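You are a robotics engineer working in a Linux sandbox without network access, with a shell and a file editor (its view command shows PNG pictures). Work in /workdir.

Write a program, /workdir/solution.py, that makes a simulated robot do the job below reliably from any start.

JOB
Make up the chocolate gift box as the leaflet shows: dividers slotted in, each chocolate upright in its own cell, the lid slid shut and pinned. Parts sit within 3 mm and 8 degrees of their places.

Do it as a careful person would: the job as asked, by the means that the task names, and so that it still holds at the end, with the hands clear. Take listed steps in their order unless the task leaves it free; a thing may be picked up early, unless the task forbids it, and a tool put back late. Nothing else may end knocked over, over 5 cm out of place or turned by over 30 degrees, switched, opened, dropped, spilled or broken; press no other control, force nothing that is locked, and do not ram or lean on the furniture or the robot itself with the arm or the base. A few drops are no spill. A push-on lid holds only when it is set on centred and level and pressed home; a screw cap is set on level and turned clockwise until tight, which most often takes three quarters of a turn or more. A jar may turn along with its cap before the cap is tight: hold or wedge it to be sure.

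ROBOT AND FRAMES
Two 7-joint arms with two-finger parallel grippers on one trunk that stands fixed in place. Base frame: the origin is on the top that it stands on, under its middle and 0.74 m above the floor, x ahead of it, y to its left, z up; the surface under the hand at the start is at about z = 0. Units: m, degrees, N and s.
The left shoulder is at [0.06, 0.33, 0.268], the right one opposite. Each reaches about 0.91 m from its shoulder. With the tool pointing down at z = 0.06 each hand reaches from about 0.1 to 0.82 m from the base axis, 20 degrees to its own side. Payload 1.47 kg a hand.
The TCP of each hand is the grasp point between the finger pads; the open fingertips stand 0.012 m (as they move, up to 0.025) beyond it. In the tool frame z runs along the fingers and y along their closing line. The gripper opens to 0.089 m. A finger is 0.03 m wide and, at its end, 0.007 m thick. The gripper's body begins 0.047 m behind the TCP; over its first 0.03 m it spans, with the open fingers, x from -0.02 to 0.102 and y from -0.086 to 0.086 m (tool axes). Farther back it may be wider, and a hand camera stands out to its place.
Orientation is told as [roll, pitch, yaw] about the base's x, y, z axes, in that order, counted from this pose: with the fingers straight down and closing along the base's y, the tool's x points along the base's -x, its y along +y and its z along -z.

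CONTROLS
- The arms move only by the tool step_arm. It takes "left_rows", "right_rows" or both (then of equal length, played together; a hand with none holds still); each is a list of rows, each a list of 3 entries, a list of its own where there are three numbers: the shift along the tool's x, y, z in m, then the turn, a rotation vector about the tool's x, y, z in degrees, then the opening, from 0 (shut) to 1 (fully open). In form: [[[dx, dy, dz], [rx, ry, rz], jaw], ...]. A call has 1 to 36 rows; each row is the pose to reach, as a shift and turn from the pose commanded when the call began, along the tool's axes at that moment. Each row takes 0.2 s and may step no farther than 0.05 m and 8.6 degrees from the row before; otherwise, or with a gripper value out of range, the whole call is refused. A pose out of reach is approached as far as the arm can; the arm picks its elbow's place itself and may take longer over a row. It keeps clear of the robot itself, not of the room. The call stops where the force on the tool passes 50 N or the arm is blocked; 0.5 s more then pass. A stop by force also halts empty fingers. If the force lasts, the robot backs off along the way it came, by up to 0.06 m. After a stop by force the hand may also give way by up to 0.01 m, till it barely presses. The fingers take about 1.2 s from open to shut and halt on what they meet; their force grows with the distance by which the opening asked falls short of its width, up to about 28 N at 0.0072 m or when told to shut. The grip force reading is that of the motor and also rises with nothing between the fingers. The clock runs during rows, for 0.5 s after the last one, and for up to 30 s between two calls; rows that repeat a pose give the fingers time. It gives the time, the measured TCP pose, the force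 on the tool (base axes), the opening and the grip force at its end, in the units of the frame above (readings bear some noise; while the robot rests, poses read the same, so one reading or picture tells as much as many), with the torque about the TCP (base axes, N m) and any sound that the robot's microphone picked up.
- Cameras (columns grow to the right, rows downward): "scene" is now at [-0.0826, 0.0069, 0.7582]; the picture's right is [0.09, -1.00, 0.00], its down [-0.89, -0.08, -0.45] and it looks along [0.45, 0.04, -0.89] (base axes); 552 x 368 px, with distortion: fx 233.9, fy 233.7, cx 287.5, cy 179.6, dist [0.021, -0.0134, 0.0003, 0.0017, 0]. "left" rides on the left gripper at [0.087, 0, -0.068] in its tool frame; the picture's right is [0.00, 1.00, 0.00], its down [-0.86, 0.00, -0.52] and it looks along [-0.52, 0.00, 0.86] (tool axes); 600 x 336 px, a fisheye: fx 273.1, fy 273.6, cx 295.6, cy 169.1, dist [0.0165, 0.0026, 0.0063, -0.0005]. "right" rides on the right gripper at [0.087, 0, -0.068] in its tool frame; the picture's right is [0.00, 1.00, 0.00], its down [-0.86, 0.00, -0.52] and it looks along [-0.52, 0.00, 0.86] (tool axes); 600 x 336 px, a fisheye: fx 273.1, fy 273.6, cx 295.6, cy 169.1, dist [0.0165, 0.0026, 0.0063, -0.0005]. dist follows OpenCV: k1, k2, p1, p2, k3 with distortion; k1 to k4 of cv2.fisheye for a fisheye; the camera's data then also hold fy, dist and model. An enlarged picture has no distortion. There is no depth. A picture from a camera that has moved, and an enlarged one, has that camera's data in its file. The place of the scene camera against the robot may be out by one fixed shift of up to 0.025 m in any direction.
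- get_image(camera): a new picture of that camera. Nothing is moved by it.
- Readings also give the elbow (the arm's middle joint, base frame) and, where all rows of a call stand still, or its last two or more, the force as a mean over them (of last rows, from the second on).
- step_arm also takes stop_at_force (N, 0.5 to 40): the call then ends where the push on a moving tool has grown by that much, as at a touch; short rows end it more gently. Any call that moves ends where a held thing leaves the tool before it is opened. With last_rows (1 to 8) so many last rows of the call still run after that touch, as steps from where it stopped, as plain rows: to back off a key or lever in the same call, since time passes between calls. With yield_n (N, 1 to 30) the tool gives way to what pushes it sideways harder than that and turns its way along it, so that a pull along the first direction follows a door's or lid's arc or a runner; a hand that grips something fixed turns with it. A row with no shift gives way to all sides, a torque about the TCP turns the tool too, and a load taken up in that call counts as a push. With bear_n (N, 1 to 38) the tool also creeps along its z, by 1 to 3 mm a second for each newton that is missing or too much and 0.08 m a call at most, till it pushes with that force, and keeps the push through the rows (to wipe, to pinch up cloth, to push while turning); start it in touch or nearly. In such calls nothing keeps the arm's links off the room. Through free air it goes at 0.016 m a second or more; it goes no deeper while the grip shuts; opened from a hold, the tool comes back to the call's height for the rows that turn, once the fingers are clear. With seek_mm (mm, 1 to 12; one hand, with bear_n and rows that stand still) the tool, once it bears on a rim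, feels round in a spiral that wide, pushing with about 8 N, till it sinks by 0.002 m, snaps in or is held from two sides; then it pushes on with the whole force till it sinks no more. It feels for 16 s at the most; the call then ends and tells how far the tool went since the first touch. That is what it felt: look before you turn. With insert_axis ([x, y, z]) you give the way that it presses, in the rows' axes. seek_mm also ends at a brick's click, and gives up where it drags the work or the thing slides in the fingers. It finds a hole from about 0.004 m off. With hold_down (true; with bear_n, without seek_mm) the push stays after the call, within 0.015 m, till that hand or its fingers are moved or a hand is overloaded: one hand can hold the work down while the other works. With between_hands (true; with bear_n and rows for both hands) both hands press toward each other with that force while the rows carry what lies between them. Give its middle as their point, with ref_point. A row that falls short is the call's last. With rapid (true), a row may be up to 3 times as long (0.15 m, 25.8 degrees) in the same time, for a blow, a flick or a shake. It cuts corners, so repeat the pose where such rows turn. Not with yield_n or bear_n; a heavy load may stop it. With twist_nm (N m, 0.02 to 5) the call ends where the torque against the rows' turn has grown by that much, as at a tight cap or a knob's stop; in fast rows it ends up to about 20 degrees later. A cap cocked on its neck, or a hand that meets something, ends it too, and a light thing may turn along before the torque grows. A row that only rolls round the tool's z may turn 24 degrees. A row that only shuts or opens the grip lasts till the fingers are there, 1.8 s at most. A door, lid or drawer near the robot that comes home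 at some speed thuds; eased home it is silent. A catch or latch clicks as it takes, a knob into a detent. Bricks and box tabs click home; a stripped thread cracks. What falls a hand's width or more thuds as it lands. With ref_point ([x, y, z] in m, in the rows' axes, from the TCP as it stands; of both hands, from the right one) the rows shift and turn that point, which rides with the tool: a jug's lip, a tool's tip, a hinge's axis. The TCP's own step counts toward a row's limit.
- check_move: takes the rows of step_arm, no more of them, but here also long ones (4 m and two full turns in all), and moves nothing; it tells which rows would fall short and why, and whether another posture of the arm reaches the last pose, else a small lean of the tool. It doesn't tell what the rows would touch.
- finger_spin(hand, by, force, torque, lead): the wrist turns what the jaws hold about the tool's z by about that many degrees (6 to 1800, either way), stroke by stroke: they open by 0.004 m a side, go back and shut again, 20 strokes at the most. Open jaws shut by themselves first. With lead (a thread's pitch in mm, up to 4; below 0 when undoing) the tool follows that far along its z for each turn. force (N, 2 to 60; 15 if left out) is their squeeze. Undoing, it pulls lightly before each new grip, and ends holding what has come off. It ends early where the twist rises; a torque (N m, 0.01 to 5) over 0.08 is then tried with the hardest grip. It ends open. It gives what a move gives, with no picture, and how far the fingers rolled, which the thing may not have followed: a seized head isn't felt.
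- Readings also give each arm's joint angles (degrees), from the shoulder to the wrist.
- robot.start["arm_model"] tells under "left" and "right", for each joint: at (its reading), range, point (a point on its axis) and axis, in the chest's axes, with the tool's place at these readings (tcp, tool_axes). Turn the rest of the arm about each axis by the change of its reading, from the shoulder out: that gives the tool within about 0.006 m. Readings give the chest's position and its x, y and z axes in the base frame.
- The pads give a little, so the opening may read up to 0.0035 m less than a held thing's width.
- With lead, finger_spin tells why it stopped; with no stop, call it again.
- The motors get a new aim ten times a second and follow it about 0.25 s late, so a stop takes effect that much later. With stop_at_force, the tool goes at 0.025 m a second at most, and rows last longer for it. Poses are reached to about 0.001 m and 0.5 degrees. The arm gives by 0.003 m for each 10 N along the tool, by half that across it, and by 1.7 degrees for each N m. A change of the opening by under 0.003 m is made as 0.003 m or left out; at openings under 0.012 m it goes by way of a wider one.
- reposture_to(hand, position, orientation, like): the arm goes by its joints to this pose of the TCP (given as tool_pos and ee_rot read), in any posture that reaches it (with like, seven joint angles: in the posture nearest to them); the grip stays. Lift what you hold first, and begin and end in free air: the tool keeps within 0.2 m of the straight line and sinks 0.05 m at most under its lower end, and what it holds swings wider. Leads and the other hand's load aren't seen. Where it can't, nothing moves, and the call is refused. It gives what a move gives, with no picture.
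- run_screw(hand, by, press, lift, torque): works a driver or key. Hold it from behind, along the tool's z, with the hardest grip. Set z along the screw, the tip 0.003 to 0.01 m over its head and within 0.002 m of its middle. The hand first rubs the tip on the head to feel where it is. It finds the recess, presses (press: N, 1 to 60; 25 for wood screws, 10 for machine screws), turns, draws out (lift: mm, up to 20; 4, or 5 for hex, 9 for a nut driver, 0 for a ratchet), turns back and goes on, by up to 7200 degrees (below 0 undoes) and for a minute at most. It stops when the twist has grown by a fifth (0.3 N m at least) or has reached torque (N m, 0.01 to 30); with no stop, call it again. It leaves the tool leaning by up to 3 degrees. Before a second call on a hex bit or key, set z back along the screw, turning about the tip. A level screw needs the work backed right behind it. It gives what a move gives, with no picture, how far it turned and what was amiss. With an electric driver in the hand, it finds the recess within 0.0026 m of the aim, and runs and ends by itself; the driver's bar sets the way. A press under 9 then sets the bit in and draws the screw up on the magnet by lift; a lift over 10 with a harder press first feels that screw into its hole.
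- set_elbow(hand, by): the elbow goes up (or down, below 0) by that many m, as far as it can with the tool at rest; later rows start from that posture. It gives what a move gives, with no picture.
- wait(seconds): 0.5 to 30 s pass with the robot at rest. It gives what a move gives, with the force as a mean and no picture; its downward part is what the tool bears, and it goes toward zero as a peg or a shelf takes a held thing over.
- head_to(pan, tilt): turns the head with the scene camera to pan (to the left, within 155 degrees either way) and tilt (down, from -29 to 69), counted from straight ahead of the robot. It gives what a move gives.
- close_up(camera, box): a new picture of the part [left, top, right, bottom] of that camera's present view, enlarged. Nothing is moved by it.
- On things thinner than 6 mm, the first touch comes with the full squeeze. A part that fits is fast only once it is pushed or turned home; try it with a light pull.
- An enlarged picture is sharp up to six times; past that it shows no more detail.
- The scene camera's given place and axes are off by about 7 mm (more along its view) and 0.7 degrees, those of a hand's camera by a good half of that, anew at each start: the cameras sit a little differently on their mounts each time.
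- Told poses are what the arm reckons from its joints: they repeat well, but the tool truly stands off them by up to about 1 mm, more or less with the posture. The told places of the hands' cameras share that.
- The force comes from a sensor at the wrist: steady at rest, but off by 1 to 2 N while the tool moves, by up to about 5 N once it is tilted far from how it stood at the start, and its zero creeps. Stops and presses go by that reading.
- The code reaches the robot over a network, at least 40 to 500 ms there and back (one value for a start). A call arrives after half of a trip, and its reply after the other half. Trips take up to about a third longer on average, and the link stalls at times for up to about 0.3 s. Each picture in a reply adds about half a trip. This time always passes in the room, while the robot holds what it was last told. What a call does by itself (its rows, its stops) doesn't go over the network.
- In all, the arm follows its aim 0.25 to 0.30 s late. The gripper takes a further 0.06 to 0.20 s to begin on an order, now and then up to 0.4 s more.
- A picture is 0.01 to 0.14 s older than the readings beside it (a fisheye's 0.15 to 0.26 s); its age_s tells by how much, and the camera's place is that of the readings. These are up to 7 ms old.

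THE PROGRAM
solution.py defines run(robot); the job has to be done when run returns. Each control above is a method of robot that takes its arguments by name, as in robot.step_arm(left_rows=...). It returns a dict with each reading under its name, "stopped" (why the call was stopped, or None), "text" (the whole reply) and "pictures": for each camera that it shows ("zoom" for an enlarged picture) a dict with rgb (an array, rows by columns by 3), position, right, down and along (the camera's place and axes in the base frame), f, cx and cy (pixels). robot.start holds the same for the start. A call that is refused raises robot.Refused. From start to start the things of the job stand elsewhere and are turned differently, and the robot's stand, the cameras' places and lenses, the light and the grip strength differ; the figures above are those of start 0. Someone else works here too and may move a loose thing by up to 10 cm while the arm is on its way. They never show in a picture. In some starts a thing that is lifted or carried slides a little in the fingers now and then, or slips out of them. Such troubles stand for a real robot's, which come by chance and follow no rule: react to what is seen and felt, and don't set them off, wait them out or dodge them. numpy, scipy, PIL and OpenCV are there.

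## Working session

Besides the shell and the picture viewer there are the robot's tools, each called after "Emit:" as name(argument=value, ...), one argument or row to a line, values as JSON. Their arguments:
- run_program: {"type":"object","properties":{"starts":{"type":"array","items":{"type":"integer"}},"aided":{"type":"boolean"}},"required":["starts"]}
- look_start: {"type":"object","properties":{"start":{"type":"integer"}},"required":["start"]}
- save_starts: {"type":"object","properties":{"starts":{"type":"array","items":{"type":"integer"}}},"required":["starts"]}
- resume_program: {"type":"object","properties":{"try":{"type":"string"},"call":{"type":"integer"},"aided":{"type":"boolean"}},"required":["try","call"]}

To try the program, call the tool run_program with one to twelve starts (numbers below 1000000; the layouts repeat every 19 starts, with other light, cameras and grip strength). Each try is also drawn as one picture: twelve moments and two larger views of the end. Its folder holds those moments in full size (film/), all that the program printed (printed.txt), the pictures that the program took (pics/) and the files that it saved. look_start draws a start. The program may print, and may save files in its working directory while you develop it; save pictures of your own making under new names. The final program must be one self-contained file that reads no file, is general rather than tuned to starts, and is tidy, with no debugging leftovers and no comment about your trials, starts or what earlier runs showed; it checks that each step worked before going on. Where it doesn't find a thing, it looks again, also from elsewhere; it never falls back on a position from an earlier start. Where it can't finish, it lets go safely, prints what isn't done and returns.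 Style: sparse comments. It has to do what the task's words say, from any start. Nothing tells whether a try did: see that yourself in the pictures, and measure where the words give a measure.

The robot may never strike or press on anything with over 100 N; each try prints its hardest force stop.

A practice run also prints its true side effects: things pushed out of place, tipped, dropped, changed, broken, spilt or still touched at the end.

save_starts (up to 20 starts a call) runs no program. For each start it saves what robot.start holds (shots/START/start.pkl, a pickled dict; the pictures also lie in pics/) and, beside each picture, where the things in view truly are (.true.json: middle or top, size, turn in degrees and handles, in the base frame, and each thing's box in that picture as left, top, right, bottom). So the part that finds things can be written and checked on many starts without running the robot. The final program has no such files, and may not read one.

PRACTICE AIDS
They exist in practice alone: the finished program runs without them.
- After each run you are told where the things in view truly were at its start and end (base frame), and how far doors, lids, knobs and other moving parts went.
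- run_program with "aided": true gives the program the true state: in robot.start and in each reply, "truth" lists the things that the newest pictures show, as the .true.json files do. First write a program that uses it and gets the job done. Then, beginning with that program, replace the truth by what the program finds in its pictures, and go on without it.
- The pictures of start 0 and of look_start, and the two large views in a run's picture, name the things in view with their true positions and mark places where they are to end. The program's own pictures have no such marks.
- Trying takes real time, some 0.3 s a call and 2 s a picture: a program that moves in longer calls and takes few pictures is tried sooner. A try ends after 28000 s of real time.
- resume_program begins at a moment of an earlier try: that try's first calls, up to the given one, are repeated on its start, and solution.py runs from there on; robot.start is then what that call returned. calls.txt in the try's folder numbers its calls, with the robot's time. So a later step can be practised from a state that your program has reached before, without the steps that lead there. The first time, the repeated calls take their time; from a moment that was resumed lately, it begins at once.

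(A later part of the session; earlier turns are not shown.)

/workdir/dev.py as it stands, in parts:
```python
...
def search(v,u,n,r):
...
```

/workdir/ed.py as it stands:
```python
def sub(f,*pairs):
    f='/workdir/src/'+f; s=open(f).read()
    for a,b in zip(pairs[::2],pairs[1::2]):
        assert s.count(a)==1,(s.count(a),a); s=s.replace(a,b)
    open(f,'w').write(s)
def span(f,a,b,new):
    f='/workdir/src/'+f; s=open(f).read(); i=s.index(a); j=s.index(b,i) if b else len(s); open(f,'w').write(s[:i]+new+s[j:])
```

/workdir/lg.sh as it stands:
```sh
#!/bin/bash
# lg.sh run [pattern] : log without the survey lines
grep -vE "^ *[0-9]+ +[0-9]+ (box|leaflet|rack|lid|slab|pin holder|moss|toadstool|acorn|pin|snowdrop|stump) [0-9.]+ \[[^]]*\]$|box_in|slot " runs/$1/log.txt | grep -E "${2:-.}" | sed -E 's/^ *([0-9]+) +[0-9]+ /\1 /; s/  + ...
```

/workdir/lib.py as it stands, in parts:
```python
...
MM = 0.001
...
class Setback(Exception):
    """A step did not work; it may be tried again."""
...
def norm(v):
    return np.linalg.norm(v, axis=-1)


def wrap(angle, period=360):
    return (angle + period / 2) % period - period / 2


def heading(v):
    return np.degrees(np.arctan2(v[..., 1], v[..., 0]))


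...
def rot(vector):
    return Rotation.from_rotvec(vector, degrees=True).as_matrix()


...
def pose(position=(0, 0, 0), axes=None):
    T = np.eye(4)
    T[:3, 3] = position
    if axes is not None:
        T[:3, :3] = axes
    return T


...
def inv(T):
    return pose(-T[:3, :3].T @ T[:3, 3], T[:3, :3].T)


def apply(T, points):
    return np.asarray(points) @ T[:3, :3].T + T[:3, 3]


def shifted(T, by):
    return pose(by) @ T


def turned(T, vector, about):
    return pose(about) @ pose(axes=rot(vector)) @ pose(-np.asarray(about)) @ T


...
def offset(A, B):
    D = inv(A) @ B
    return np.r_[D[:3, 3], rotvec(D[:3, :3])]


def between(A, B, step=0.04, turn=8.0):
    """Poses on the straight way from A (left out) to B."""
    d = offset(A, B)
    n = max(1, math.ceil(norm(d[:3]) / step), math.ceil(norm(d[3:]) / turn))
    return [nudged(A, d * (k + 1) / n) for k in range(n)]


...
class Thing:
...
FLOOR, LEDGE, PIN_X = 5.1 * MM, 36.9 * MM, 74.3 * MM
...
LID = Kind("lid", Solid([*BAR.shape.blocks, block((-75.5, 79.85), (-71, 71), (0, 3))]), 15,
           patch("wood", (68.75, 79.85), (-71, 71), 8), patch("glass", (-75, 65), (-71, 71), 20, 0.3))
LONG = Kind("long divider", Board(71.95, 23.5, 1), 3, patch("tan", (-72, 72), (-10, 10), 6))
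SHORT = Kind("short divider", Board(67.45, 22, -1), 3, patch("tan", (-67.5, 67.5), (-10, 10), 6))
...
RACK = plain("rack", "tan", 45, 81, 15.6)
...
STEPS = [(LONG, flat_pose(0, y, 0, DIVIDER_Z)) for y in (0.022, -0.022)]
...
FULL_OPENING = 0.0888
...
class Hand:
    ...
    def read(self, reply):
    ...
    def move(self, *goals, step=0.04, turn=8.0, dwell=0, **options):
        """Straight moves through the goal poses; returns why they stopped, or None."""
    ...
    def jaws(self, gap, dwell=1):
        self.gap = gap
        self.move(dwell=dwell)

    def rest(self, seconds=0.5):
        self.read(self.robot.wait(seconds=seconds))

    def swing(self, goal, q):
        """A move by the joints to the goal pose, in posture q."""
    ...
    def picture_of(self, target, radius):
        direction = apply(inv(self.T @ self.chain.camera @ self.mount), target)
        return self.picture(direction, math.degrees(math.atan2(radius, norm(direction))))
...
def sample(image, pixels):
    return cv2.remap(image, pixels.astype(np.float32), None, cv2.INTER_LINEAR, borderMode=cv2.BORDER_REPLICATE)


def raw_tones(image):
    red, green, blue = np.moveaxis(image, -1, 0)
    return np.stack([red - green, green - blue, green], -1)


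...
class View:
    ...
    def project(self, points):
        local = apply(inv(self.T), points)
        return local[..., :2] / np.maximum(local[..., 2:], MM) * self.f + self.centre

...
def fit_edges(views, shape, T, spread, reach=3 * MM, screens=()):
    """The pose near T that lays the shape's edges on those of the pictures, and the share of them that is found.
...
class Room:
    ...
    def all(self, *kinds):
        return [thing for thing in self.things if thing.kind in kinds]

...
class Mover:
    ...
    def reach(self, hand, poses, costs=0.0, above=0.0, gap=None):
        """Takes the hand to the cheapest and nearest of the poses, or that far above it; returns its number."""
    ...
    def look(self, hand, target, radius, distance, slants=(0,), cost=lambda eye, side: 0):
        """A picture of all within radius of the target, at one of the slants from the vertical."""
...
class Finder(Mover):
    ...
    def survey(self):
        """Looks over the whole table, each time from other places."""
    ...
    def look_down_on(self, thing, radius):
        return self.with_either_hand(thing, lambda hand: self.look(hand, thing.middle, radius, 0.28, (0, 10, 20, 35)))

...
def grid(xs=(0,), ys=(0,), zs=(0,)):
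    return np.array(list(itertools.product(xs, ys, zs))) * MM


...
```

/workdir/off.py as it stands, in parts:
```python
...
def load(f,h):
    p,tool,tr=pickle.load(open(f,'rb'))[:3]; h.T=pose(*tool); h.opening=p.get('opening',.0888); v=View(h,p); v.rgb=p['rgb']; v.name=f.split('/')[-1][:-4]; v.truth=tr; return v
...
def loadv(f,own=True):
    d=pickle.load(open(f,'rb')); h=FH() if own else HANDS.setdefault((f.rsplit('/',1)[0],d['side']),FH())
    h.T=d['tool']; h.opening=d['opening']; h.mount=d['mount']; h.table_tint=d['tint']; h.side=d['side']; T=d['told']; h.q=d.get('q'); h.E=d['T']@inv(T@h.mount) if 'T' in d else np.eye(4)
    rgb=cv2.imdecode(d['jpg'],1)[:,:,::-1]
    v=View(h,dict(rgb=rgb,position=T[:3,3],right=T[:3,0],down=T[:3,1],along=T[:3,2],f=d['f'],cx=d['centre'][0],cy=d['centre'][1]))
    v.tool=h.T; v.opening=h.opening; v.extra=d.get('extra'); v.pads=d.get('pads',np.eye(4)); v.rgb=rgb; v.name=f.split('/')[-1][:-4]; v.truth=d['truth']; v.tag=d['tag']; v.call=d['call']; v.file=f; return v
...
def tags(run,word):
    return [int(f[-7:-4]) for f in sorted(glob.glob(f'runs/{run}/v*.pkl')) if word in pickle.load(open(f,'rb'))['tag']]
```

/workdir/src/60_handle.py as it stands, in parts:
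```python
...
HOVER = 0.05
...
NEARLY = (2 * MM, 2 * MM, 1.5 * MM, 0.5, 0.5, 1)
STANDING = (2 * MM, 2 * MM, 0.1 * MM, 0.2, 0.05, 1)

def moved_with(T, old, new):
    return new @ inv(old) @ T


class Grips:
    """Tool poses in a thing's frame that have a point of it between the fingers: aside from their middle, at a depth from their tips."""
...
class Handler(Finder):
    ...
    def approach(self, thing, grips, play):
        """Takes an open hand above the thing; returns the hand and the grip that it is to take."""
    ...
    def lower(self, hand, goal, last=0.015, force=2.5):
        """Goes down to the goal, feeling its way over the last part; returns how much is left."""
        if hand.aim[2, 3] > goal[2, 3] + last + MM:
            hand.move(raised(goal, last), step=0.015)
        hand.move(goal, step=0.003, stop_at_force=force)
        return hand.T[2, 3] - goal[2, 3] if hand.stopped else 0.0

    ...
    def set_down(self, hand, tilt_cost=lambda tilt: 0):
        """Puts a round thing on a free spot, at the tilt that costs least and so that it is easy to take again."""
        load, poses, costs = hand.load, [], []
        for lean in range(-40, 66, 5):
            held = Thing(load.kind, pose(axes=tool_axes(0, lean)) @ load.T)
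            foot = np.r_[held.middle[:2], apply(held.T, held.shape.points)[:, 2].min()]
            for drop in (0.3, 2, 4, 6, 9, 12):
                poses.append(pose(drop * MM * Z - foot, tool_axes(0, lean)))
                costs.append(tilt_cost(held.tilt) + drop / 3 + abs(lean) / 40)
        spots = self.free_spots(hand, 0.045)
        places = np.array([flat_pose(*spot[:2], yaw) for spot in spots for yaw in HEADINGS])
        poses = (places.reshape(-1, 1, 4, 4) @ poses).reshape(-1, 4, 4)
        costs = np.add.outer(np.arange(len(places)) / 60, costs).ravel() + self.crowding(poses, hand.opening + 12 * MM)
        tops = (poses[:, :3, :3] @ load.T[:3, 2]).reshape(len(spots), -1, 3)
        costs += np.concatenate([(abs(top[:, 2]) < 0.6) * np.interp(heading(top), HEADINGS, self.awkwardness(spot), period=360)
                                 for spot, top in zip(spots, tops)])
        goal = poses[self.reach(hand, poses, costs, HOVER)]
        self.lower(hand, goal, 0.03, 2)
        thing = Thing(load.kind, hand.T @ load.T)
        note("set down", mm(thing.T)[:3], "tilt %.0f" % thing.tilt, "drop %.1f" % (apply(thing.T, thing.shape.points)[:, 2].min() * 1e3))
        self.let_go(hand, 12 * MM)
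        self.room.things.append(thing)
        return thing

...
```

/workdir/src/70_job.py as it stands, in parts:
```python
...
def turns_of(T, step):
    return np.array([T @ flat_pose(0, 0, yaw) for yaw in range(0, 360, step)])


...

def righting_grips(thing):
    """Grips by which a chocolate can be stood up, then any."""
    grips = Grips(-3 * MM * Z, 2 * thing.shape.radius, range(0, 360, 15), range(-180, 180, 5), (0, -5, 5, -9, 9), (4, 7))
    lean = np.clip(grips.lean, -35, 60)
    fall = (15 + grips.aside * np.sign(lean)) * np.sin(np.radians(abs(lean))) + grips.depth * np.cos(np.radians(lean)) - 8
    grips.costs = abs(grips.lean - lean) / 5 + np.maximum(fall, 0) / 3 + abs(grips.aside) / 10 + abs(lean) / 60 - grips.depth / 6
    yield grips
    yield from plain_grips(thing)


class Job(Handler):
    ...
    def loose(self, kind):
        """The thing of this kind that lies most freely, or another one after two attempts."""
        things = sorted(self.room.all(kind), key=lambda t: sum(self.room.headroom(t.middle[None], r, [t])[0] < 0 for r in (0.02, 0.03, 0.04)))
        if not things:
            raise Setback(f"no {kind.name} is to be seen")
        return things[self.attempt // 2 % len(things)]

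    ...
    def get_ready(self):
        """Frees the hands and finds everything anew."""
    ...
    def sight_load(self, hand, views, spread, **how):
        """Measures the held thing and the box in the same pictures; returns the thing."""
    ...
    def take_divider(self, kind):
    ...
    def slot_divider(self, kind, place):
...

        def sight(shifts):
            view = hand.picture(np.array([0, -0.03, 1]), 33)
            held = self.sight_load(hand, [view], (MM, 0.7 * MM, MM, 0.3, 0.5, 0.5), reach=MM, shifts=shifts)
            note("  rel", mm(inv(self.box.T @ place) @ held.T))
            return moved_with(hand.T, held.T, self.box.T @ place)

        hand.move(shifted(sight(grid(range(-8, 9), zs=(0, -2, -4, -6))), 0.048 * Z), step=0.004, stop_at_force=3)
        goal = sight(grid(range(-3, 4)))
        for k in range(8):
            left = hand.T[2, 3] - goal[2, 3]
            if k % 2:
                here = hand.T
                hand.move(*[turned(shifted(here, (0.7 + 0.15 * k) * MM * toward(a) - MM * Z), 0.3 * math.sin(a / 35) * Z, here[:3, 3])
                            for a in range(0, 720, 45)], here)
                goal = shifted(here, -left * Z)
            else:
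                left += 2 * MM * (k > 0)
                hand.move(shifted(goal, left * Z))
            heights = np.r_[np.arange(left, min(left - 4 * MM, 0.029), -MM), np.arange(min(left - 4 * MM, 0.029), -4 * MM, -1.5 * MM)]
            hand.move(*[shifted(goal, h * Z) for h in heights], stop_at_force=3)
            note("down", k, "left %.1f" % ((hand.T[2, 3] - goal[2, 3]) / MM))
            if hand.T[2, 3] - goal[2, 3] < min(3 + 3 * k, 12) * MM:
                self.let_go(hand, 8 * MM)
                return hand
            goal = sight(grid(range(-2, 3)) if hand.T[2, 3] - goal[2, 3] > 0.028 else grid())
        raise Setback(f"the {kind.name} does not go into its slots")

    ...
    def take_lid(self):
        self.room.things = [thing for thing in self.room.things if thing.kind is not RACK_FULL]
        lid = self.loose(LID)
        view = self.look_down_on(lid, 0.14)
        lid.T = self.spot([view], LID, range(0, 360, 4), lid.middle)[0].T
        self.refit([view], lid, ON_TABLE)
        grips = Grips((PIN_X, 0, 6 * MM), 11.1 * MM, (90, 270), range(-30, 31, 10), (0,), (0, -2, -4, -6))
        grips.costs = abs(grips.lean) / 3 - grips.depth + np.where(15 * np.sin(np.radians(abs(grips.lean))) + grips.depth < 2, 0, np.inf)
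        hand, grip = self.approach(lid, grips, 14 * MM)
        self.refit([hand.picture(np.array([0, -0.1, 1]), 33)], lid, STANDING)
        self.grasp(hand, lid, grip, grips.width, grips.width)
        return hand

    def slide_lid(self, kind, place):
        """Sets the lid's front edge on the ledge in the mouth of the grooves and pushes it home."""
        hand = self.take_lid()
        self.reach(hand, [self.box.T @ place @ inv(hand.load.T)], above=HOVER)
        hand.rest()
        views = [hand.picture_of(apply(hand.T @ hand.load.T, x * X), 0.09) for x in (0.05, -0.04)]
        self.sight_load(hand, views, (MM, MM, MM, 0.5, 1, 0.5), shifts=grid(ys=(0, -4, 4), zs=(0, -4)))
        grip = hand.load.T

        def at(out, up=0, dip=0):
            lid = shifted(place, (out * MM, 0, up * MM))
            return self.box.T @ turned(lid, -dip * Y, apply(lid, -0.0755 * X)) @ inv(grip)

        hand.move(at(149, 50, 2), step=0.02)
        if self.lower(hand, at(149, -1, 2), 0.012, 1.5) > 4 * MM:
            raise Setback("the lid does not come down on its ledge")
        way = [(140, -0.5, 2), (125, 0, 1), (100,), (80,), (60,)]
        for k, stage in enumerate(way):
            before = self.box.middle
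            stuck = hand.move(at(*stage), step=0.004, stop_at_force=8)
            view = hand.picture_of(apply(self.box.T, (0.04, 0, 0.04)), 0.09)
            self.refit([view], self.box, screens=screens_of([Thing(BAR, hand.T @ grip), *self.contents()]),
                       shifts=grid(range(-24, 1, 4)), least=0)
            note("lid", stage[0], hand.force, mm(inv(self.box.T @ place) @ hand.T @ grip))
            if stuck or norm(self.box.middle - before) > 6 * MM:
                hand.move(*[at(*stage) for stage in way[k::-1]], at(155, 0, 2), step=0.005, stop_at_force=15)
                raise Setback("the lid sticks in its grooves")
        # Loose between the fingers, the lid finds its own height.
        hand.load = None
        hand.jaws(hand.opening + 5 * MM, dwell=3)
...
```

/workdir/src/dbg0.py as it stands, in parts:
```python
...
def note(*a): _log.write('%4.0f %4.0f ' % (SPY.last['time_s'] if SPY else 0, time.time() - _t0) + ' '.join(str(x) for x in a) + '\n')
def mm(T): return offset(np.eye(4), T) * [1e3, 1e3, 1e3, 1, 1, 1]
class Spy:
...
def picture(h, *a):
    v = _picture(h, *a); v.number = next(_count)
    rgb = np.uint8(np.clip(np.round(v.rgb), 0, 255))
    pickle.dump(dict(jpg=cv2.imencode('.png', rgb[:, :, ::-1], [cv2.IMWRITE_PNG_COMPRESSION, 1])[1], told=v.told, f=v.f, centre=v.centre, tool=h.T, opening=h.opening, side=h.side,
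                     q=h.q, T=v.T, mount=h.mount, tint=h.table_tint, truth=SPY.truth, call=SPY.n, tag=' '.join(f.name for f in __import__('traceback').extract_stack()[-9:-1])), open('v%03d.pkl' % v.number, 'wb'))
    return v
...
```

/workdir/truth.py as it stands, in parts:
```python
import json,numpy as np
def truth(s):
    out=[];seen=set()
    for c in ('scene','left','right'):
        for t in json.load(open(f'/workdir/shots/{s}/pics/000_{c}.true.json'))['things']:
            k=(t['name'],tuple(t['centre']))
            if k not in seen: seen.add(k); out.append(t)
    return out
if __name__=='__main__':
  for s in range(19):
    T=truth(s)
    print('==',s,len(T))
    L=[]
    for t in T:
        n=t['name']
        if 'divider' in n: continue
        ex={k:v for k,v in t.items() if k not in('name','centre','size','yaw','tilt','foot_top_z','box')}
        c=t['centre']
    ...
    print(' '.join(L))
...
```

```bash
cd /workdir && cat > tmp/a.py <<'E'
from off import *
ims=[]
for run,ks in (('021_start12',(2,4)),('021_start13',(0,-1)),('021_start4',(0,-1))):
    t=tags(run,'slot_divider sight'); 
    for k in ks:
        v=loadv(f'runs/{run}/v{t[k]:03d}.pkl'); ims.append(cv2.resize(v.rgb[0:420,240:360,::-1],None,fx=2,fy=2,interpolation=cv2.INTER_CUBIC))
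cv2.imwrite('tmp/m.png',np.hstack(ims))
E
python3 tmp/a.py; for s in 4 6 13 15 16 17 18; do ./lg.sh 021_start$s 'down|true-est (long|short)|rel' 130 | grep -v set | sed -E 's/ true-est .* divider//; s/tilt.*//' | grep -v rel | awk '/down/{printf "%s d%s:%s | ", p, $3, $5} {p=$2" "$3" "$4" "$5}'; echo; done
```

```text
[-0.54 -0.41 -0.54]  d0:32.9 | [-0.47 -1.44 -1.26]  d1:1.6 | [-0.06 0.2 0.09]  d0:0.2 | [-0.41 0.56 -0.02]  d0:-0.1 | [-0.27 0.53 0.49]  d0:31.3 | [ 0.98 0.45 -0.33] d1:31.2 | [ 0.96 0.41 -0. d2:30.7 | [ 0.28 -0.01 0.4 d3:0.0 | 
[-0.84 0.1 -0.72]  d0:0.5 | [ 0.02 -0.2 -0.34] d0:32.0 | [-0.65 -1.5 -1.32]  d1:32.9 | [-0.97 -1.76 -1.56]  d2:32.5 | [-0.73 -0.97 -0.51]  d3:31.2 | [-0.74 -1.03 0.11]  d4:31.8 | [-0.08 -0.2 0.41]  d5:0.1 | [-0.74 -0.71 2.1 ] d0:30.7 | [-0.87 -0.82 0.89]  d1:30.4 | [-0.77 0.06 1.08]  d2:-0.7 | [ 0.13 -0.48 -0. d0:31.9 | [ 0.04 -0.81 -0.37] d1:0.3 | 
[-0.23 -1.17 -0.45]  d0:0.5 | [ 0.67 -0.32 -0.84] d0:32.5 | [ 0.67 -1.73 0.54] d1:-0.8 | [ 0.51 -0.53 0.88] d0:-0.2 | [-0.33 -0.77 0.04]  d0:0.1 | 
[-0.07 0.17 0.03]  d0:0.3 | [-0.33 -0.41 -0.34]  d0:32.5 | [ 0.13 0.09 -0.05] d1:0.2 | [-0.94 0.08 -0.14]  d0:0.8 | [-0.68 -0.35 0.3 ] d0:0.7 | [-0.51 -0.22 -0.06]  dthe:does | 
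[0.25 0.86 0.17]  d0:0.1 | [ 0.63 -0.25 -0.14] d0:-0.1 | [0.92 0.29 0.09]  d0:0.2 | [ 0.4 -0.04 -0.04] d0:32.6 | [-0.39 0.1 -0.39]  d1:0.3 | 
[-0.11 0.82 -0.87]  d0:0.2 | [0.15 0.24 0.16]  d0:0.3 | [-0.85 0.6 -0.07]  d0:0.1 | [-0.75 0.35 0.26]  d0:0.2 | 
[0.2 0.84 0.06]  d0:0.5 | [-0.22 0. -0.31]  d0:0.6 | [-0.22 0.66 0.24]  d0:31.4 | [-0.39 0.12 0.46]  d1:-0.4 | [0.23 0.41 0.69]  d0:29.9 | [-1.41 0.54 0.91]  d1:-0.4 | 
```

View /workdir/tmp/m.png

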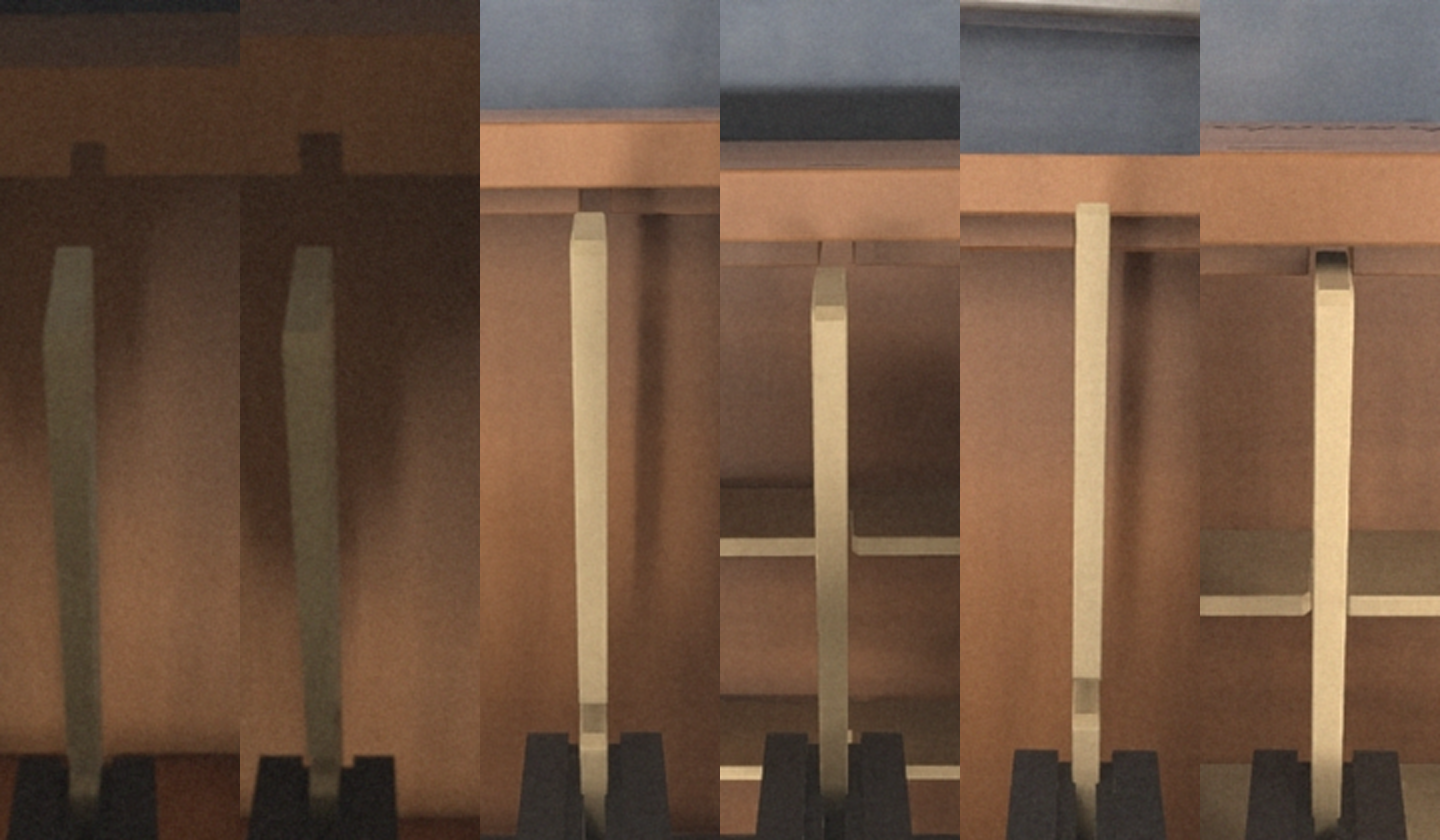

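```bash
cd /workdir && cat > tmp/a.py <<'E'
from off import *
def slide_of(view, divider):
    eye = apply(inv(divider.T), view.eye)
    outward, half = np.sign(eye[0]) * X, divider.shape.half
    run = np.arange(-0.03, 0.015, 0.25 * MM)[:, None]
    line = apply(divider.T, (half + run) * outward + 8.85 * MM * np.sign(half - abs(eye[0])) * Z + grid(ys=(-0.6, 0, 0.6))[:, None])
    tints = raw_tones(sample(view.image, view.project(line)).mean(0))[:, :2]
    unlike = norm(tints - np.median(tints[:70], 0))
    lim=TH(unlike)
    return run[np.cumsum(lim - np.minimum(unlike, 2*lim)).argmax()] * outward, unlike
TH=lambda u: max(0.04,0.55*np.median(u[-30:]))
R=[];bad=[]
for run in sorted(glob.glob('runs/021_*')+glob.glob('runs/018_*')):
    run=run[5:]; t=tags(run,'slot_divider sight'); row=[]
    for k in t[::2]:
        v=loadv(f'runs/{run}/v{k:03d}.pkl')
        u=min([u for u in v.truth if 'divider' in u['name']],key=lambda u:norm(np.array(u['centre'])-v.tool[:3,3]))
        kind=LONG if 'long' in u['name'] else SHORT
        c=apply(inv(v.tool),u['centre']); c[1]=0
        T=pose(apply(v.tool,c),rot((heading(v.tool[:3,1])-90)*Z)); es=[]
        for s in (-6,0,6):
            d=Thing(kind,T@pose(s*MM*X)); d.T=fit_edges([v],d.shape,d.T,(.01*MM,.7*MM,.01*MM,.3,.01,.5),MM)[0]
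            sl,un=slide_of(v,d); es.append(s+sl[0]*1e3)
        row.append(es)
        if abs(np.array(es)).max()>1.8: bad.append((run,k,np.round(es,1)))
    if row: row=np.array(row); print(run,len(row),row.mean().round(1),row.std().round(1),abs(row).max())
print(bad)
E
python3 tmp/a.py
```

```text
018_start0 6 -4.1 5.2 14.000000000000036
018_start10 7 -4.9 5.4 11.250000000000032
018_start11 5 -5.0 4.9 12.250000000000034
018_start14 6 -2.8 5.0 12.750000000000034
018_start17 5 -4.0 5.5 12.750000000000034
018_start23 6 -3.0 5.0 12.000000000000032
018_start5 5 -5.9 4.7 10.500000000000032
021_start12 12 -1.8 3.7 12.750000000000034
021_start13 5 -4.9 4.8 11.500000000000032
021_start15 5 -4.2 6.1 14.250000000000036
021_start16 5 -5.2 5.2 11.500000000000032
021_start17 4 -4.4 5.2 12.750000000000034
021_start18 5 -3.2 5.9 12.250000000000034
021_start4 6 -3.8 4.1 10.500000000000032
021_start6 8 -3.7 5.0 14.750000000000036
[('018_start0', 25, array([-14. ,   1.2,   1. ])), ('018_start0', 31, array([-9.3, -9.3, -0.5])), ('018_start0', 37, array([-11.5,  -1. ,  -1. ])), ('018_start0', 39, array([-10. ,  -0.8,   0.2])), ('018_start0', 45, array([-9.8, -9.5,  1. ])), ('018_start10', 23, array([-10. , -10. ,  -0.3])), ('018_start10', 25, array([-9.3, -9.3, -0.3])), ('018_start10', 31, array([-9.5, -9.5, -0.3])), ('018_start10', 33, array([-9.5, -9.3,  0.2])), ('018_start10', 39, array([-11.3,   0.2,   0.2])), ('018_start10', 45, array([-11.3,  -0.3,  -0. ])), ('018_start10', 47, array([-11.3,   3.2,   3.2])), ('018_start11', 23, array([-8.8, -8.5, -0.3])), ('018_start11', 29, array([-9.5, -9.5,  0.5])), ('018_start11', 31, array([-8., -8.,  1.])), ('018_start11', 37, array([-11.3,  -0. ,   0.2])), ('018_start11', 43, array([-12.3,  -0.3,  -0.3])), ('018_start14', 23, array([-11.8,  -0.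 ,  -0. ])), ('018_start14', 25, array([-11. ,  -0.5,  -0.3])), ('018_start14', 31, array([-11.3,   0.5,   0.5])), ('018_start14', 37, array([-6.3, -0.5, -0.5])), ('018_start14', 45, array([-12.8,   0.5,   0.5])), ('018_start17', 23, array([-12. ,  -1.5,  -1.3])), ('018_start17', 29, array([-10.8,  -0.3,  -0. ])), ('018_start17', 35, array([-12.8,  -0.8,  -0.8])), ('018_start17', 41, array([-12.3,  -0. ,  -0. ])), ('018_start17', 43, array([-11. ,   1.2,   1.7])), ('018_start23', 36, array([-11.3,  -0.5,  -0.3])), ('018_start23', 42, array([-11.3,  -0. ,  -0. ])), ('018_start23', 48, array([-12. ,  -0.3,  -0.3])), ('018_start23', 50, array([-10.3,   0.7,   0.7])), ('018_start23', 52, array([-10.3,   1.5,   1.7])), ('018_start5', 23, array([-9. , -9. , -0.5])), ('018_start5', 29, array([-8.8, -8.8, -0.3])), ('018_start5', 35, array([-10. ,  -9.8,   0.7])), ('018_start5', 41, array([-10.5,  -9.5,   0.5])), ('018_start5', 43, array([-8.8, -7.8,  2.5])), ('021_start12', 48, array([-5.8, -5.8, -1. ])), ('021_start12', 50, array([-7.3, -7.3, -1. ])), ('021_start12', 52, array([-7.5, -7.5, -1.5])), ('021_start12', 58, array([-12.8,  -1. ,  -1. ])), ('021_start12', 60, array([-11.8,   2.7,   3. ])), ('021_start13', 23, array([-9.8, -9.8, -1.3])), ('021_start13', 29, array([-8.5, -8.5,  3. ])), ('021_start13', 31, array([-7.8, -7.8,  0.7])), ('021_start13', 37, array([-10.8,  -0.8,  -0.8])), ('021_start13', 43, array([-11.5,  -0.5,  -0.3])), ('021_start15', 23, array([-12.3,  -0.5,  -0.5])), ('021_start15', 29, array([-12.8,   0.2,   0.2])), ('021_start15', 31, array([-10.3,   1.5,   1.7])), ('021_start15', 37, array([-14.3,  -0.8,  -0.8])), ('021_start15', 43, array([-14.3,  -0.5,  -0.5])), ('021_start16', 23, array([-8.5, -8.3,  0.2])), ('021_start16', 29, array([-9.8, -9.8,  0.2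])), ('021_start16', 35, array([-11.3,  -1. ,  -1. ])), ('021_start16', 41, array([-11.5,  -0. ,  -0. ])), ('021_start16', 43, array([-10.5,  -9.3,   3. ])), ('021_start17', 23, array([-10.8,  -1. ,  -1. ])), ('021_start17', 29, array([-10.8,  -3.5,  -0. ])), ('021_start17', 35, array([-12.,  -0.,  -0.])), ('021_start17', 41, array([-12.8,  -0.3,  -0.3])), ('021_start18', 23, array([-10.8,  -1.5,   2. ])), ('021_start18', 29, array([-11. ,  -0.3,  -0. ])), ('021_start18', 35, array([-12.3,   0.2,   0.2])), ('021_start18', 37, array([-11.3,   3.2,   3.7])), ('021_start18', 43, array([-11.5,   0.2,   0.2])), ('021_start4', 40, array([-0.3, -4.3, -1.3])), ('021_start4', 42, array([-0.8, -7.5, -1.5])), ('021_start4', 48, array([-8.3, -8.3,  0.2])), ('021_start4', 54, array([-8.5, -8.5,  0.5])), ('021_start4', 60, array([-10.5,  -1.8,   0.2])), ('021_start4', 62, array([-9.5, -0.3,  1.2])), ('021_start6', 29, array([-7.5, -8.3, -1. ])), ('021_start6', 31, array([-8. , -9. , -0.3])), ('021_start6', 33, array([-9.5, -2. , -1. ])), ('021_start6', 35, array([-7.3, -8.5, -0.3])), ('021_start6', 41, array([-14.8,  -1. ,  -1.3])), ('021_start6', 43, array([-13.5,   4. ,   1.7])), ('021_start6', 49, array([-2.3, -0.3, -0.3]))]
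```

```bash
cd /workdir && python3 - <<'E'
s=open('tmp/a.py').read()
s=s.replace("es.append(s+sl[0]*1e3)","es.append(s+sl[0]*1e3); R.append((run,k,s,un))").replace("    if row:","    if 0:").replace("print(bad)","pickle.dump(R,open('tmp/un.pkl','wb'))")
exec(s)
run_=np.arange(-30,15,.25)
for lim in (.03,.04,.05,.06,.07,.08):
    e=np.array([s-run_[np.cumsum(lim-np.minimum(u,2*lim)).argmax()] for _,_,s,u in R])
    print(lim,np.median(e),np.percentile(abs(e),(50,80,90,95,100)),(abs(e)>4).sum(),len(e))
lim=.05
print([(r[4:],k,s,float(s-run_[np.cumsum(lim-np.minimum(u,2*lim)).argmax()])) for r,k,s,u in R if s==0 and abs(s-run_[np.cumsum(lim-np.minimum(u,2*lim)).argmax()])>2.5])
im=np.uint8(np.clip(np.array([u for _,_,s,u in R if s==0])*1500,0,255)); cv2.imwrite('tmp/m.png',cv2.resize(im,None,fx=5,fy=6,interpolation=cv2.INTER_NEAREST))
E
```

```text
0.03 2.25 [ 2.25  4.25  6.07  7.75 19.25] 61 270
0.04 1.0 [1.  4.  4.5 7.  9. ] 43 270
0.05 0.5 [0.75 3.25 4.   4.5  7.25] 25 270
0.06 0.25 [0.75 2.5  3.5  4.   6.  ] 8 270
0.07 0.25 [0.75 2.   3.25 3.75 5.5 ] 7 270
0.08 0.0 [0.5  1.5  2.75 3.25 4.5 ] 4 270
[('start0', 25, 0, 5.75), ('start10', 23, 0, 2.75), ('start10', 47, 0, 3.5), ('start14', 23, 0, 4.25), ('start14', 25, 0, 3.25), ('start14', 39, 0, 4.5), ('start17', 43, 0, 3.75), ('start23', 50, 0, 3.0), ('start23', 52, 0, 3.25), ('start5', 43, 0, 4.0), ('start12', 29, 0, 7.0), ('start12', 31, 0, 7.25), ('start12', 35, 0, 5.25), ('start12', 37, 0, 7.0), ('start12', 60, 0, 3.75), ('start13', 29, 0, 3.5), ('start15', 23, 0, 3.5), ('start15', 31, 0, 4.25), ('start16', 23, 0, 3.0), ('start16', 43, 0, 3.25), ('start18', 37, 0, 4.0), ('start6', 43, 0, 4.25)]
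```

View /workdir/tmp/m.png

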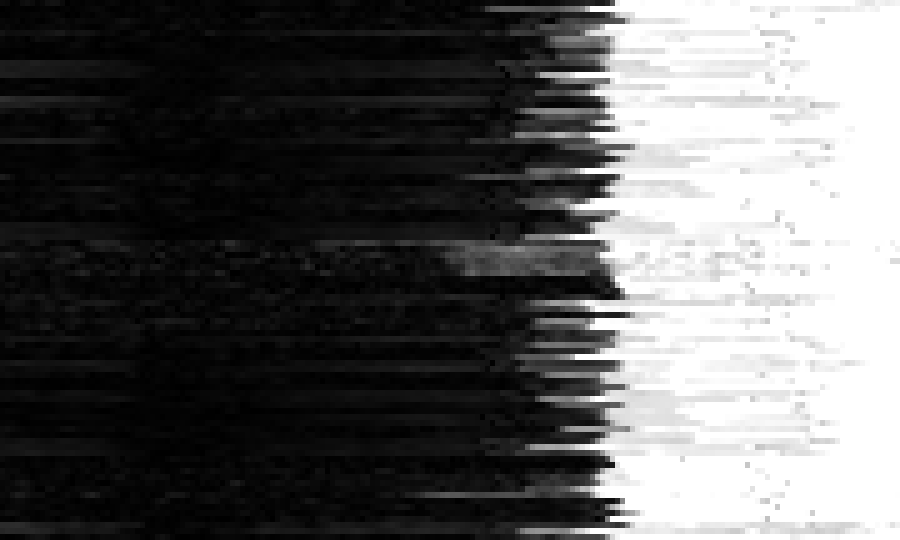

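```bash
cd /workdir && python3 - <<'E'
import pickle,numpy as np
R=pickle.load(open('tmp/un.pkl','rb'))
run_=np.arange(-30,15,.25)
for lim in (.09,.10,.11,.12,.13,.14):
    e=np.array([s-run_[np.cumsum(np.clip(lim-u,-.02,.02)).argmax()] for _,_,s,u in R])
    print(lim,np.median(e),np.percentile(abs(e),(50,80,90,95,100)),(abs(e)>2).sum(),len(e))
lim=.12
print([(r[4:],k,s,float(e)) for r,k,s,u in R if abs(e:=s-run_[np.cumsum(np.clip(lim-u,-.02,.02)).argmax()])>1.6 and s==0])
E
```

```text
0.09 0.0 [0.5    1.     2.     2.8875 4.25  ] 24 270
0.1 0.0 [0.5    1.     1.5    2.3875 4.    ] 15 270
0.11 -0.125 [0.5  1.   1.5  1.75 3.25] 6 270
0.12 -0.25 [0.5  1.25 1.5  1.5  3.  ] 3 270
0.13 -0.25 [0.5 1.  1.5 1.5 2. ] 0 270
0.14 -0.25 [0.5  1.25 1.5  1.75 2.5 ] 3 270
[('start10', 47, 0, 2.5), ('start23', 52, 0, 1.75), ('start5', 43, 0, 2.0), ('start18', 37, 0, 1.75)]
```

```bash
cd /workdir && python3 - <<'E'
import glob,re
for f in sorted(glob.glob('runs/01[78]_*/log.txt')+glob.glob('runs/021_*/log.txt')):
    L=open(f).read().split('\n'); out=[]; n=0
    for i,l in enumerate(L):
        if ' grasp ' in l:
            n+=1; name=' '.join(l.split()[3:4])
            for m in L[i+1:i+6]:
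                if 'left the tool' in m: out.append(f"OUT({name},{'row'+m.split('row ')[1][0] if 'row' in m else 'swing'})"); break
                if 'true-est' in m:
                    v=[float(x) for x in re.search(r'\[(.*?)\]',m)[1].split()]
                    r=[[float(x) for x in re.search(r'\[(.*?)\]',q)[1].split()] for q in L[i+1:i+4] if 'refit '+name in q]
                    if r and (abs(v[2]+r[0][2])>2.8 or max(map(abs,r[0][:2]))>3): out.append(f'slide({name},xy {r[0][0]:.0f} {r[0][1]:.0f} z {v[2]+r[0][2]:.0f})')
                    break
    print(f[5:-8],n,*out)
E
```

```text
017_start1 18 OUT(snowdrop,swing)
017_start10 4 slide(long,xy 0 0 z -61) OUT(long,row4)
017_start15 0
017_start2 19
017_start23 2 slide(long,xy -3 0 z -5)
017_start28 16 OUT(acorn,row3)
017_start3 17
017_start7 16 OUT(acorn,swing)
017_start8 1 slide(long,xy 5 0 z -61)
017_start9 16 OUT(lid,row4)
018_start0 13 slide(toadstool,xy 2 1 z -4)
018_start10 21 slide(short,xy -1 0 z -4) OUT(acorn,swing)
018_start11 47
018_start14 25
018_start15 0
018_start17 14
018_start23 15
018_start5 24 OUT(stump,row4)
018_start6 0
018_start7 3
018_start8 2
018_start9 4 OUT(pin,row1)
021_start10 2
021_start11 3
021_start12 17 slide(long,xy -5 -0 z 0)
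021_start13 18
021_start14 3
021_start15 19
021_start16 21
021_start17 18 OUT(toadstool,swing)
021_start18 17 slide(toadstool,xy -1 -1 z -3)
021_start4 26 OUT(long,row4) OUT(toadstool,row4) OUT(acorn,swing) OUT(toadstool,row4) slide(lid,xy 0 1 z -6)
021_start5 3
021_start6 15
```

```bash
cd /workdir && for r in 017_start1 017_start7 018_start10 021_start17 017_start28 018_start5 018_start9; do ./lg.sh $r 'grasp|left the tool' 90 | grep -B1 "left the tool" | head -2 | tr '\n' '|'; n=$(grep -m1 "left the tool" runs/$r/log.txt | awk '{print $5}'); awk -v n=$n '$1>=n-2 && $1<=n{printf " %s %s", $2, $4}' runs/$r/calls.txt; echo; done; grep -h "grasp [tmsa][oonct][aso]" runs/017_*/log.txt | awk '{print ($7>20)}' | sort | uniq -c
```

```text
460 grasp snowdrop 0.0281 0.0269 24.3 [0.7 0.3 1.4]|463 stop reposture_to 266 stopped (left hand): the held thing left the tool| 460.1 step_arm 461.6 step_arm 463.0 reposture_to
572 grasp acorn 0.029 0.0284 7.4 [ 1.1 -0.4 0.2]|574 stop reposture_to 346 stopped (left hand): the held thing left the tool| 571.6 step_arm 573.1 step_arm 574.0 reposture_to
712 grasp acorn 0.029 0.0283 9.2 [ 0.6 -0.3 -0.3]|716 stop reposture_to 391 stopped (left hand): the held thing left the tool| 711.9 step_arm 713.3 step_arm 715.8 reposture_to
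1004 grasp toadstool 0.0279 0.026 9.1 [-0.2 -0.7 0.2]|1008 stop reposture_to 507 stopped (left hand): the held thing left the tool| 1004.4 step_arm 1006.0 step_arm 1007.9 reposture_to
964 grasp acorn 0.029 0.0277 5.6 [-0.9 0.7 4.9]|965 stop step_arm 464 stopped in row 3 (left hand): the held thing left the tool| 961.1 step_arm 963.6 step_arm 965.0 step_arm
1077 grasp stump 0.0275 0.0264 7.6 [-0.7 -0.5 0.4]|1079 stop step_arm 518 stopped in row 4 (left hand): the held thing left the tool| 1074.9 step_arm 1077.0 step_arm 1078.8 step_arm
236 grasp pin 0.0188 0.0185 13.5 [-0.2 -0.4 -0.2]|244 stop step_arm 127 stopped in row 10 (left hand): the held thing left the tool| 240.2 reposture_to 241.2 step_arm 244.0 step_arm
     35 0
     18 1
```

```bash
cd /workdir && python3 - <<'E'
import glob,re,pickle,numpy as np
for f in sorted(glob.glob('runs/01[5678]_*/log.txt')+glob.glob('runs/021_*/log.txt')):
    ev=[(int(l.split()[4]),l.split()[3]) for l in open(f) if 'left the tool' in l]
    if not ev: continue
    V=[pickle.load(open(p,'rb')) for p in sorted(glob.glob(f[:-7]+'v*.pkl'))]
    for n,how in ev:
        b=[v for v in V if v['call']<n][-1]; a=[v for v in V if v['call']>n][:4]
        if not b['truth'] or not a: continue
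        p=b['tool'][:3,3]-(0,0,.06); t=min([t for t in b['truth'] if 'box' not in t['name']],key=lambda t:np.linalg.norm(t['centre']-p))
        old=[u['centre'] for v in V if v['call']<n for u in v['truth'] if u['name']==t['name'] and np.linalg.norm(np.subtract(u['centre'],t['centre']))>.004]
        c={tuple(u['centre']):u for v in a for u in v['truth'] if u['name']==t['name'] and all(np.linalg.norm(np.subtract(u['centre'],o))>.003 for o in old)}
        print(f[5:-8],how[:4],t['name'][:8],[(np.round(np.subtract(k,t['centre'])*1e3).astype(int).tolist(),u['tilt']) for k,u in c.items()][:2])
E
```

```text
017_start1 repo snowdrop [([-3, -3, 0], 0)]
017_start10 step long div [([1, 0, 0], 0)]
017_start2 step long div [([0, 0, 0], 0)]
017_start28 step acorn ch [([1, 0, 0], 0)]
017_start7 repo acorn ch [([6, -6, 0], 0)]
017_start9 step sliding  [([3, 1, 0], 0)]
018_start0 step acorn ch [([4, 0, 0], 0), ([4, 1, 0], 0)]
018_start0 step moss cho [([0, 4, 0], 0)]
018_start10 repo acorn ch [([102, -175, 12], 0)]
018_start10 repo moss cho [([0, -1, 0], 0)]
018_start5 step stump ch [([0, -4, 0], 0)]
018_start9 step toadstoo [([269, 201, 3], 90)]
021_start17 repo toadstoo [([45, -154, -1], 95)]
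021_start4 step long div [([0, 0, 0], 0)]
021_start4 step toadstoo [([-1, 1, 0], 0)]
021_start4 repo acorn ch [([-36, 85, 0], 108)]
021_start4 step toadstoo [([7, 0, 0], 95)]
021_start4 step moss cho [([0, 0, 0], 0)]
```

```bash
cd /workdir
cat > tmp/e.py <<'E'
from ed import *
sub('70_job.py','''def righting_grips(''','''def slide_of(view, divider):
    """How far a held divider has slid along its length, by where its colour ends in the picture."""
    eye = apply(inv(divider.T), view.eye)
    outward, half = np.sign(eye[0]) * X, divider.shape.half
    run = np.arange(-0.03, 0.015, 0.25 * MM)[:, None]
    line = (half + run) * outward + grid(ys=(-0.6, 0, 0.6), zs=[8.85 * np.sign(half - abs(eye[0]))])[:, None]
    tints = raw_tones(sample(view.image, view.project(apply(divider.T, line))).mean(0))[:, :2]
    likeness = np.clip(0.13 - norm(tints - np.median(tints[:70], 0)), -0.02, 0.02)
    return run[np.cumsum(likeness).argmax()] * outward


def righting_grips(''')
span('70_job.py','        def sight(shifts)','        for k in range(8)','''        def sight(end_in_view=True):
            view = hand.picture(np.array([0, -0.03, 1]), 33)
            held = Thing(kind, fit_edges([view], kind.shape, hand.T @ hand.load.T, PINCHED, MM)[0])
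            if end_in_view and norm(slide := slide_of(view, held)) > 1.8 * MM:
                note("  SLIDE", slide[0] * 1e3)
                hand.load.T = inv(hand.T) @ held.T @ pose(slide)
            held = self.sight_load(hand, [view], PINCHED, reach=MM, shifts=grid((0, -1, 1), zs=(0, -2, -4)) if end_in_view else grid())
            note("  rel", mm(inv(self.box.T @ place) @ held.T))
            return moved_with(hand.T, held.T, self.box.T @ place)

        hand.move(shifted(sight(), 0.048 * Z), step=0.004, stop_at_force=3)
        goal = sight()
''')
sub('70_job.py','sight(grid(range(-2, 3)) if hand.T[2, 3] - goal[2, 3] > 0.028 else grid())','sight(hand.T[2, 3] - goal[2, 3] > 0.028)')
sub('60_handle.py','STANDING = ','PINCHED = (MM, 0.7 * MM, MM, 0.3, 0.5, 0.5)\nSTANDING = ')
span('70_job.py','        grips = Grips((PIN_X, 0, 6 * MM)','        hand, grip = self.approach(lid','''        grips = Grips((PIN_X, 0, 4 * MM), 11.1 * MM, (90, 270), range(-30, 31, 5), (0,), np.arange(0, -8, -1.3))
        grips.costs = abs(grips.lean) / 3 - grips.depth + np.where(15 * np.sin(np.radians(abs(grips.lean))) + grips.depth < 0.1, 0, np.inf)
''')
span('70_job.py','        self.reach(hand, [self.box.T @ place @ inv(hand.load.T)], above=HOVER)','        way = [(140','''        load = hand.load

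        def at(out, up=0, dip=0, aside=0):
            lid = shifted(place, np.array([out, aside, up]) * MM)
            return self.box.T @ turned(lid, -dip * Y, apply(lid, -0.0755 * X)) @ inv(load.T)

        def sight():
            views = [hand.picture_of(apply(hand.T @ load.T, x * X), 0.09) for x in (0.05, -0.09)]
            self.sight_load(hand, views, (MM, MM, MM, 0.5, 1, 0.5), shifts=grid(ys=(0, -4, 4), zs=(0, -4)))

        self.reach(hand, [at(149, 0, 2)], above=0.03)
        hand.rest()
        for aside in (0, 1.2, -1.2, 2.4, -2.4):
            sight()
            hand.move(at(149, 9, 2, aside), step=0.005)
            if self.lower(hand, at(149, -1, 2, aside), force=2) < 3.5 * MM:
                break
            hand.move(at(149, 9, 2, aside))
        else:
            raise Setback("the lid does not come down on its ledge")
''')
s=open('src/70_job.py').read().replace('hand.T @ grip','hand.T @ load.T'); open('src/70_job.py','w').write(s)
E
python3 tmp/e.py; cat > src/e11.py <<'E'
import os, traceback
def drop(hand, goal, dist):
    path = between(hand.aim, goal, 0.035)
    k = int(dist / norm((path[1] - path[0])[:3, 3]))
    rows = hand.rows(path[:k + 3]); 
    for r in list(rows.values())[0][min(k, len(path) - 1):]: r[2] = 0.3
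    hand.load = None; hand.gap = 0.3 * FULL_OPENING
    hand.read(hand.robot.step_arm(**rows)); hand.aim = hand.T; hand.jaws(0.03); hand.rest(1.5)
def run(robot):
    job = Job(Spy(robot)); rng = np.random.default_rng(int(robot.start['left_tool_pos'][0] * 1e4))
    Job.look_twice = lambda s: None
    job.get_ready()
    for kind, place in STEPS[:4] + STEPS[13:14]:
        try:
            hand = job.take_lid() if kind is LID else job.take_divider(kind)
            old = [t['centre'] for t in SPY.seen.values()]
            goal = min(job.box.T @ turns_of(place, 180) @ inv(hand.load.T), key=lambda T: norm(offset(T, hand.T)[3:]))
            if kind is LID: drop(hand, shifted(goal, 0.03 * Z + job.box.T[:3, 0] * rng.uniform(0.09, 0.15) + X * rng.uniform(-.05, .05)), 1)
            else: drop(hand, shifted(goal, 0.065 * Z), rng.choice([0, 0, 0.04, 0.08, 0.12, 0.2]))
            job.survey()
            ts = [t for t in SPY.seen.values() if kind.name in t['name'] and all(norm(np.subtract(t['centre'], o)) > 0.002 for o in old)]
            note('DROP', kind.name, ts)
            if ts:
                t = ts[-1]; c = np.array(t['centre']); c[2] = 0.01
                vs = [job.look_down_on(job.loose(RACK), 0.13), job.look(hand, c, 0.12, 0.25, (0, 10))]
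                for s in (90, -90): vs.append(job.look(hand, c, 0.12, 0.25, (30, 20), lambda eye, side: abs(wrap(side - t['yaw'] - s)) / 15))
                pickle.dump((t, [v.number for v in job.views + vs], [(x.kind.name, x.T) for x in job.room.things]), open('drop%03d.pkl' % vs[0].number, 'wb'))
        except (Setback, robot.Refused) as e: note('SETBACK', e); job.get_ready()
E
./build.sh src/dbg0.py src/e11.py
```

```text
1896 solution.py
```

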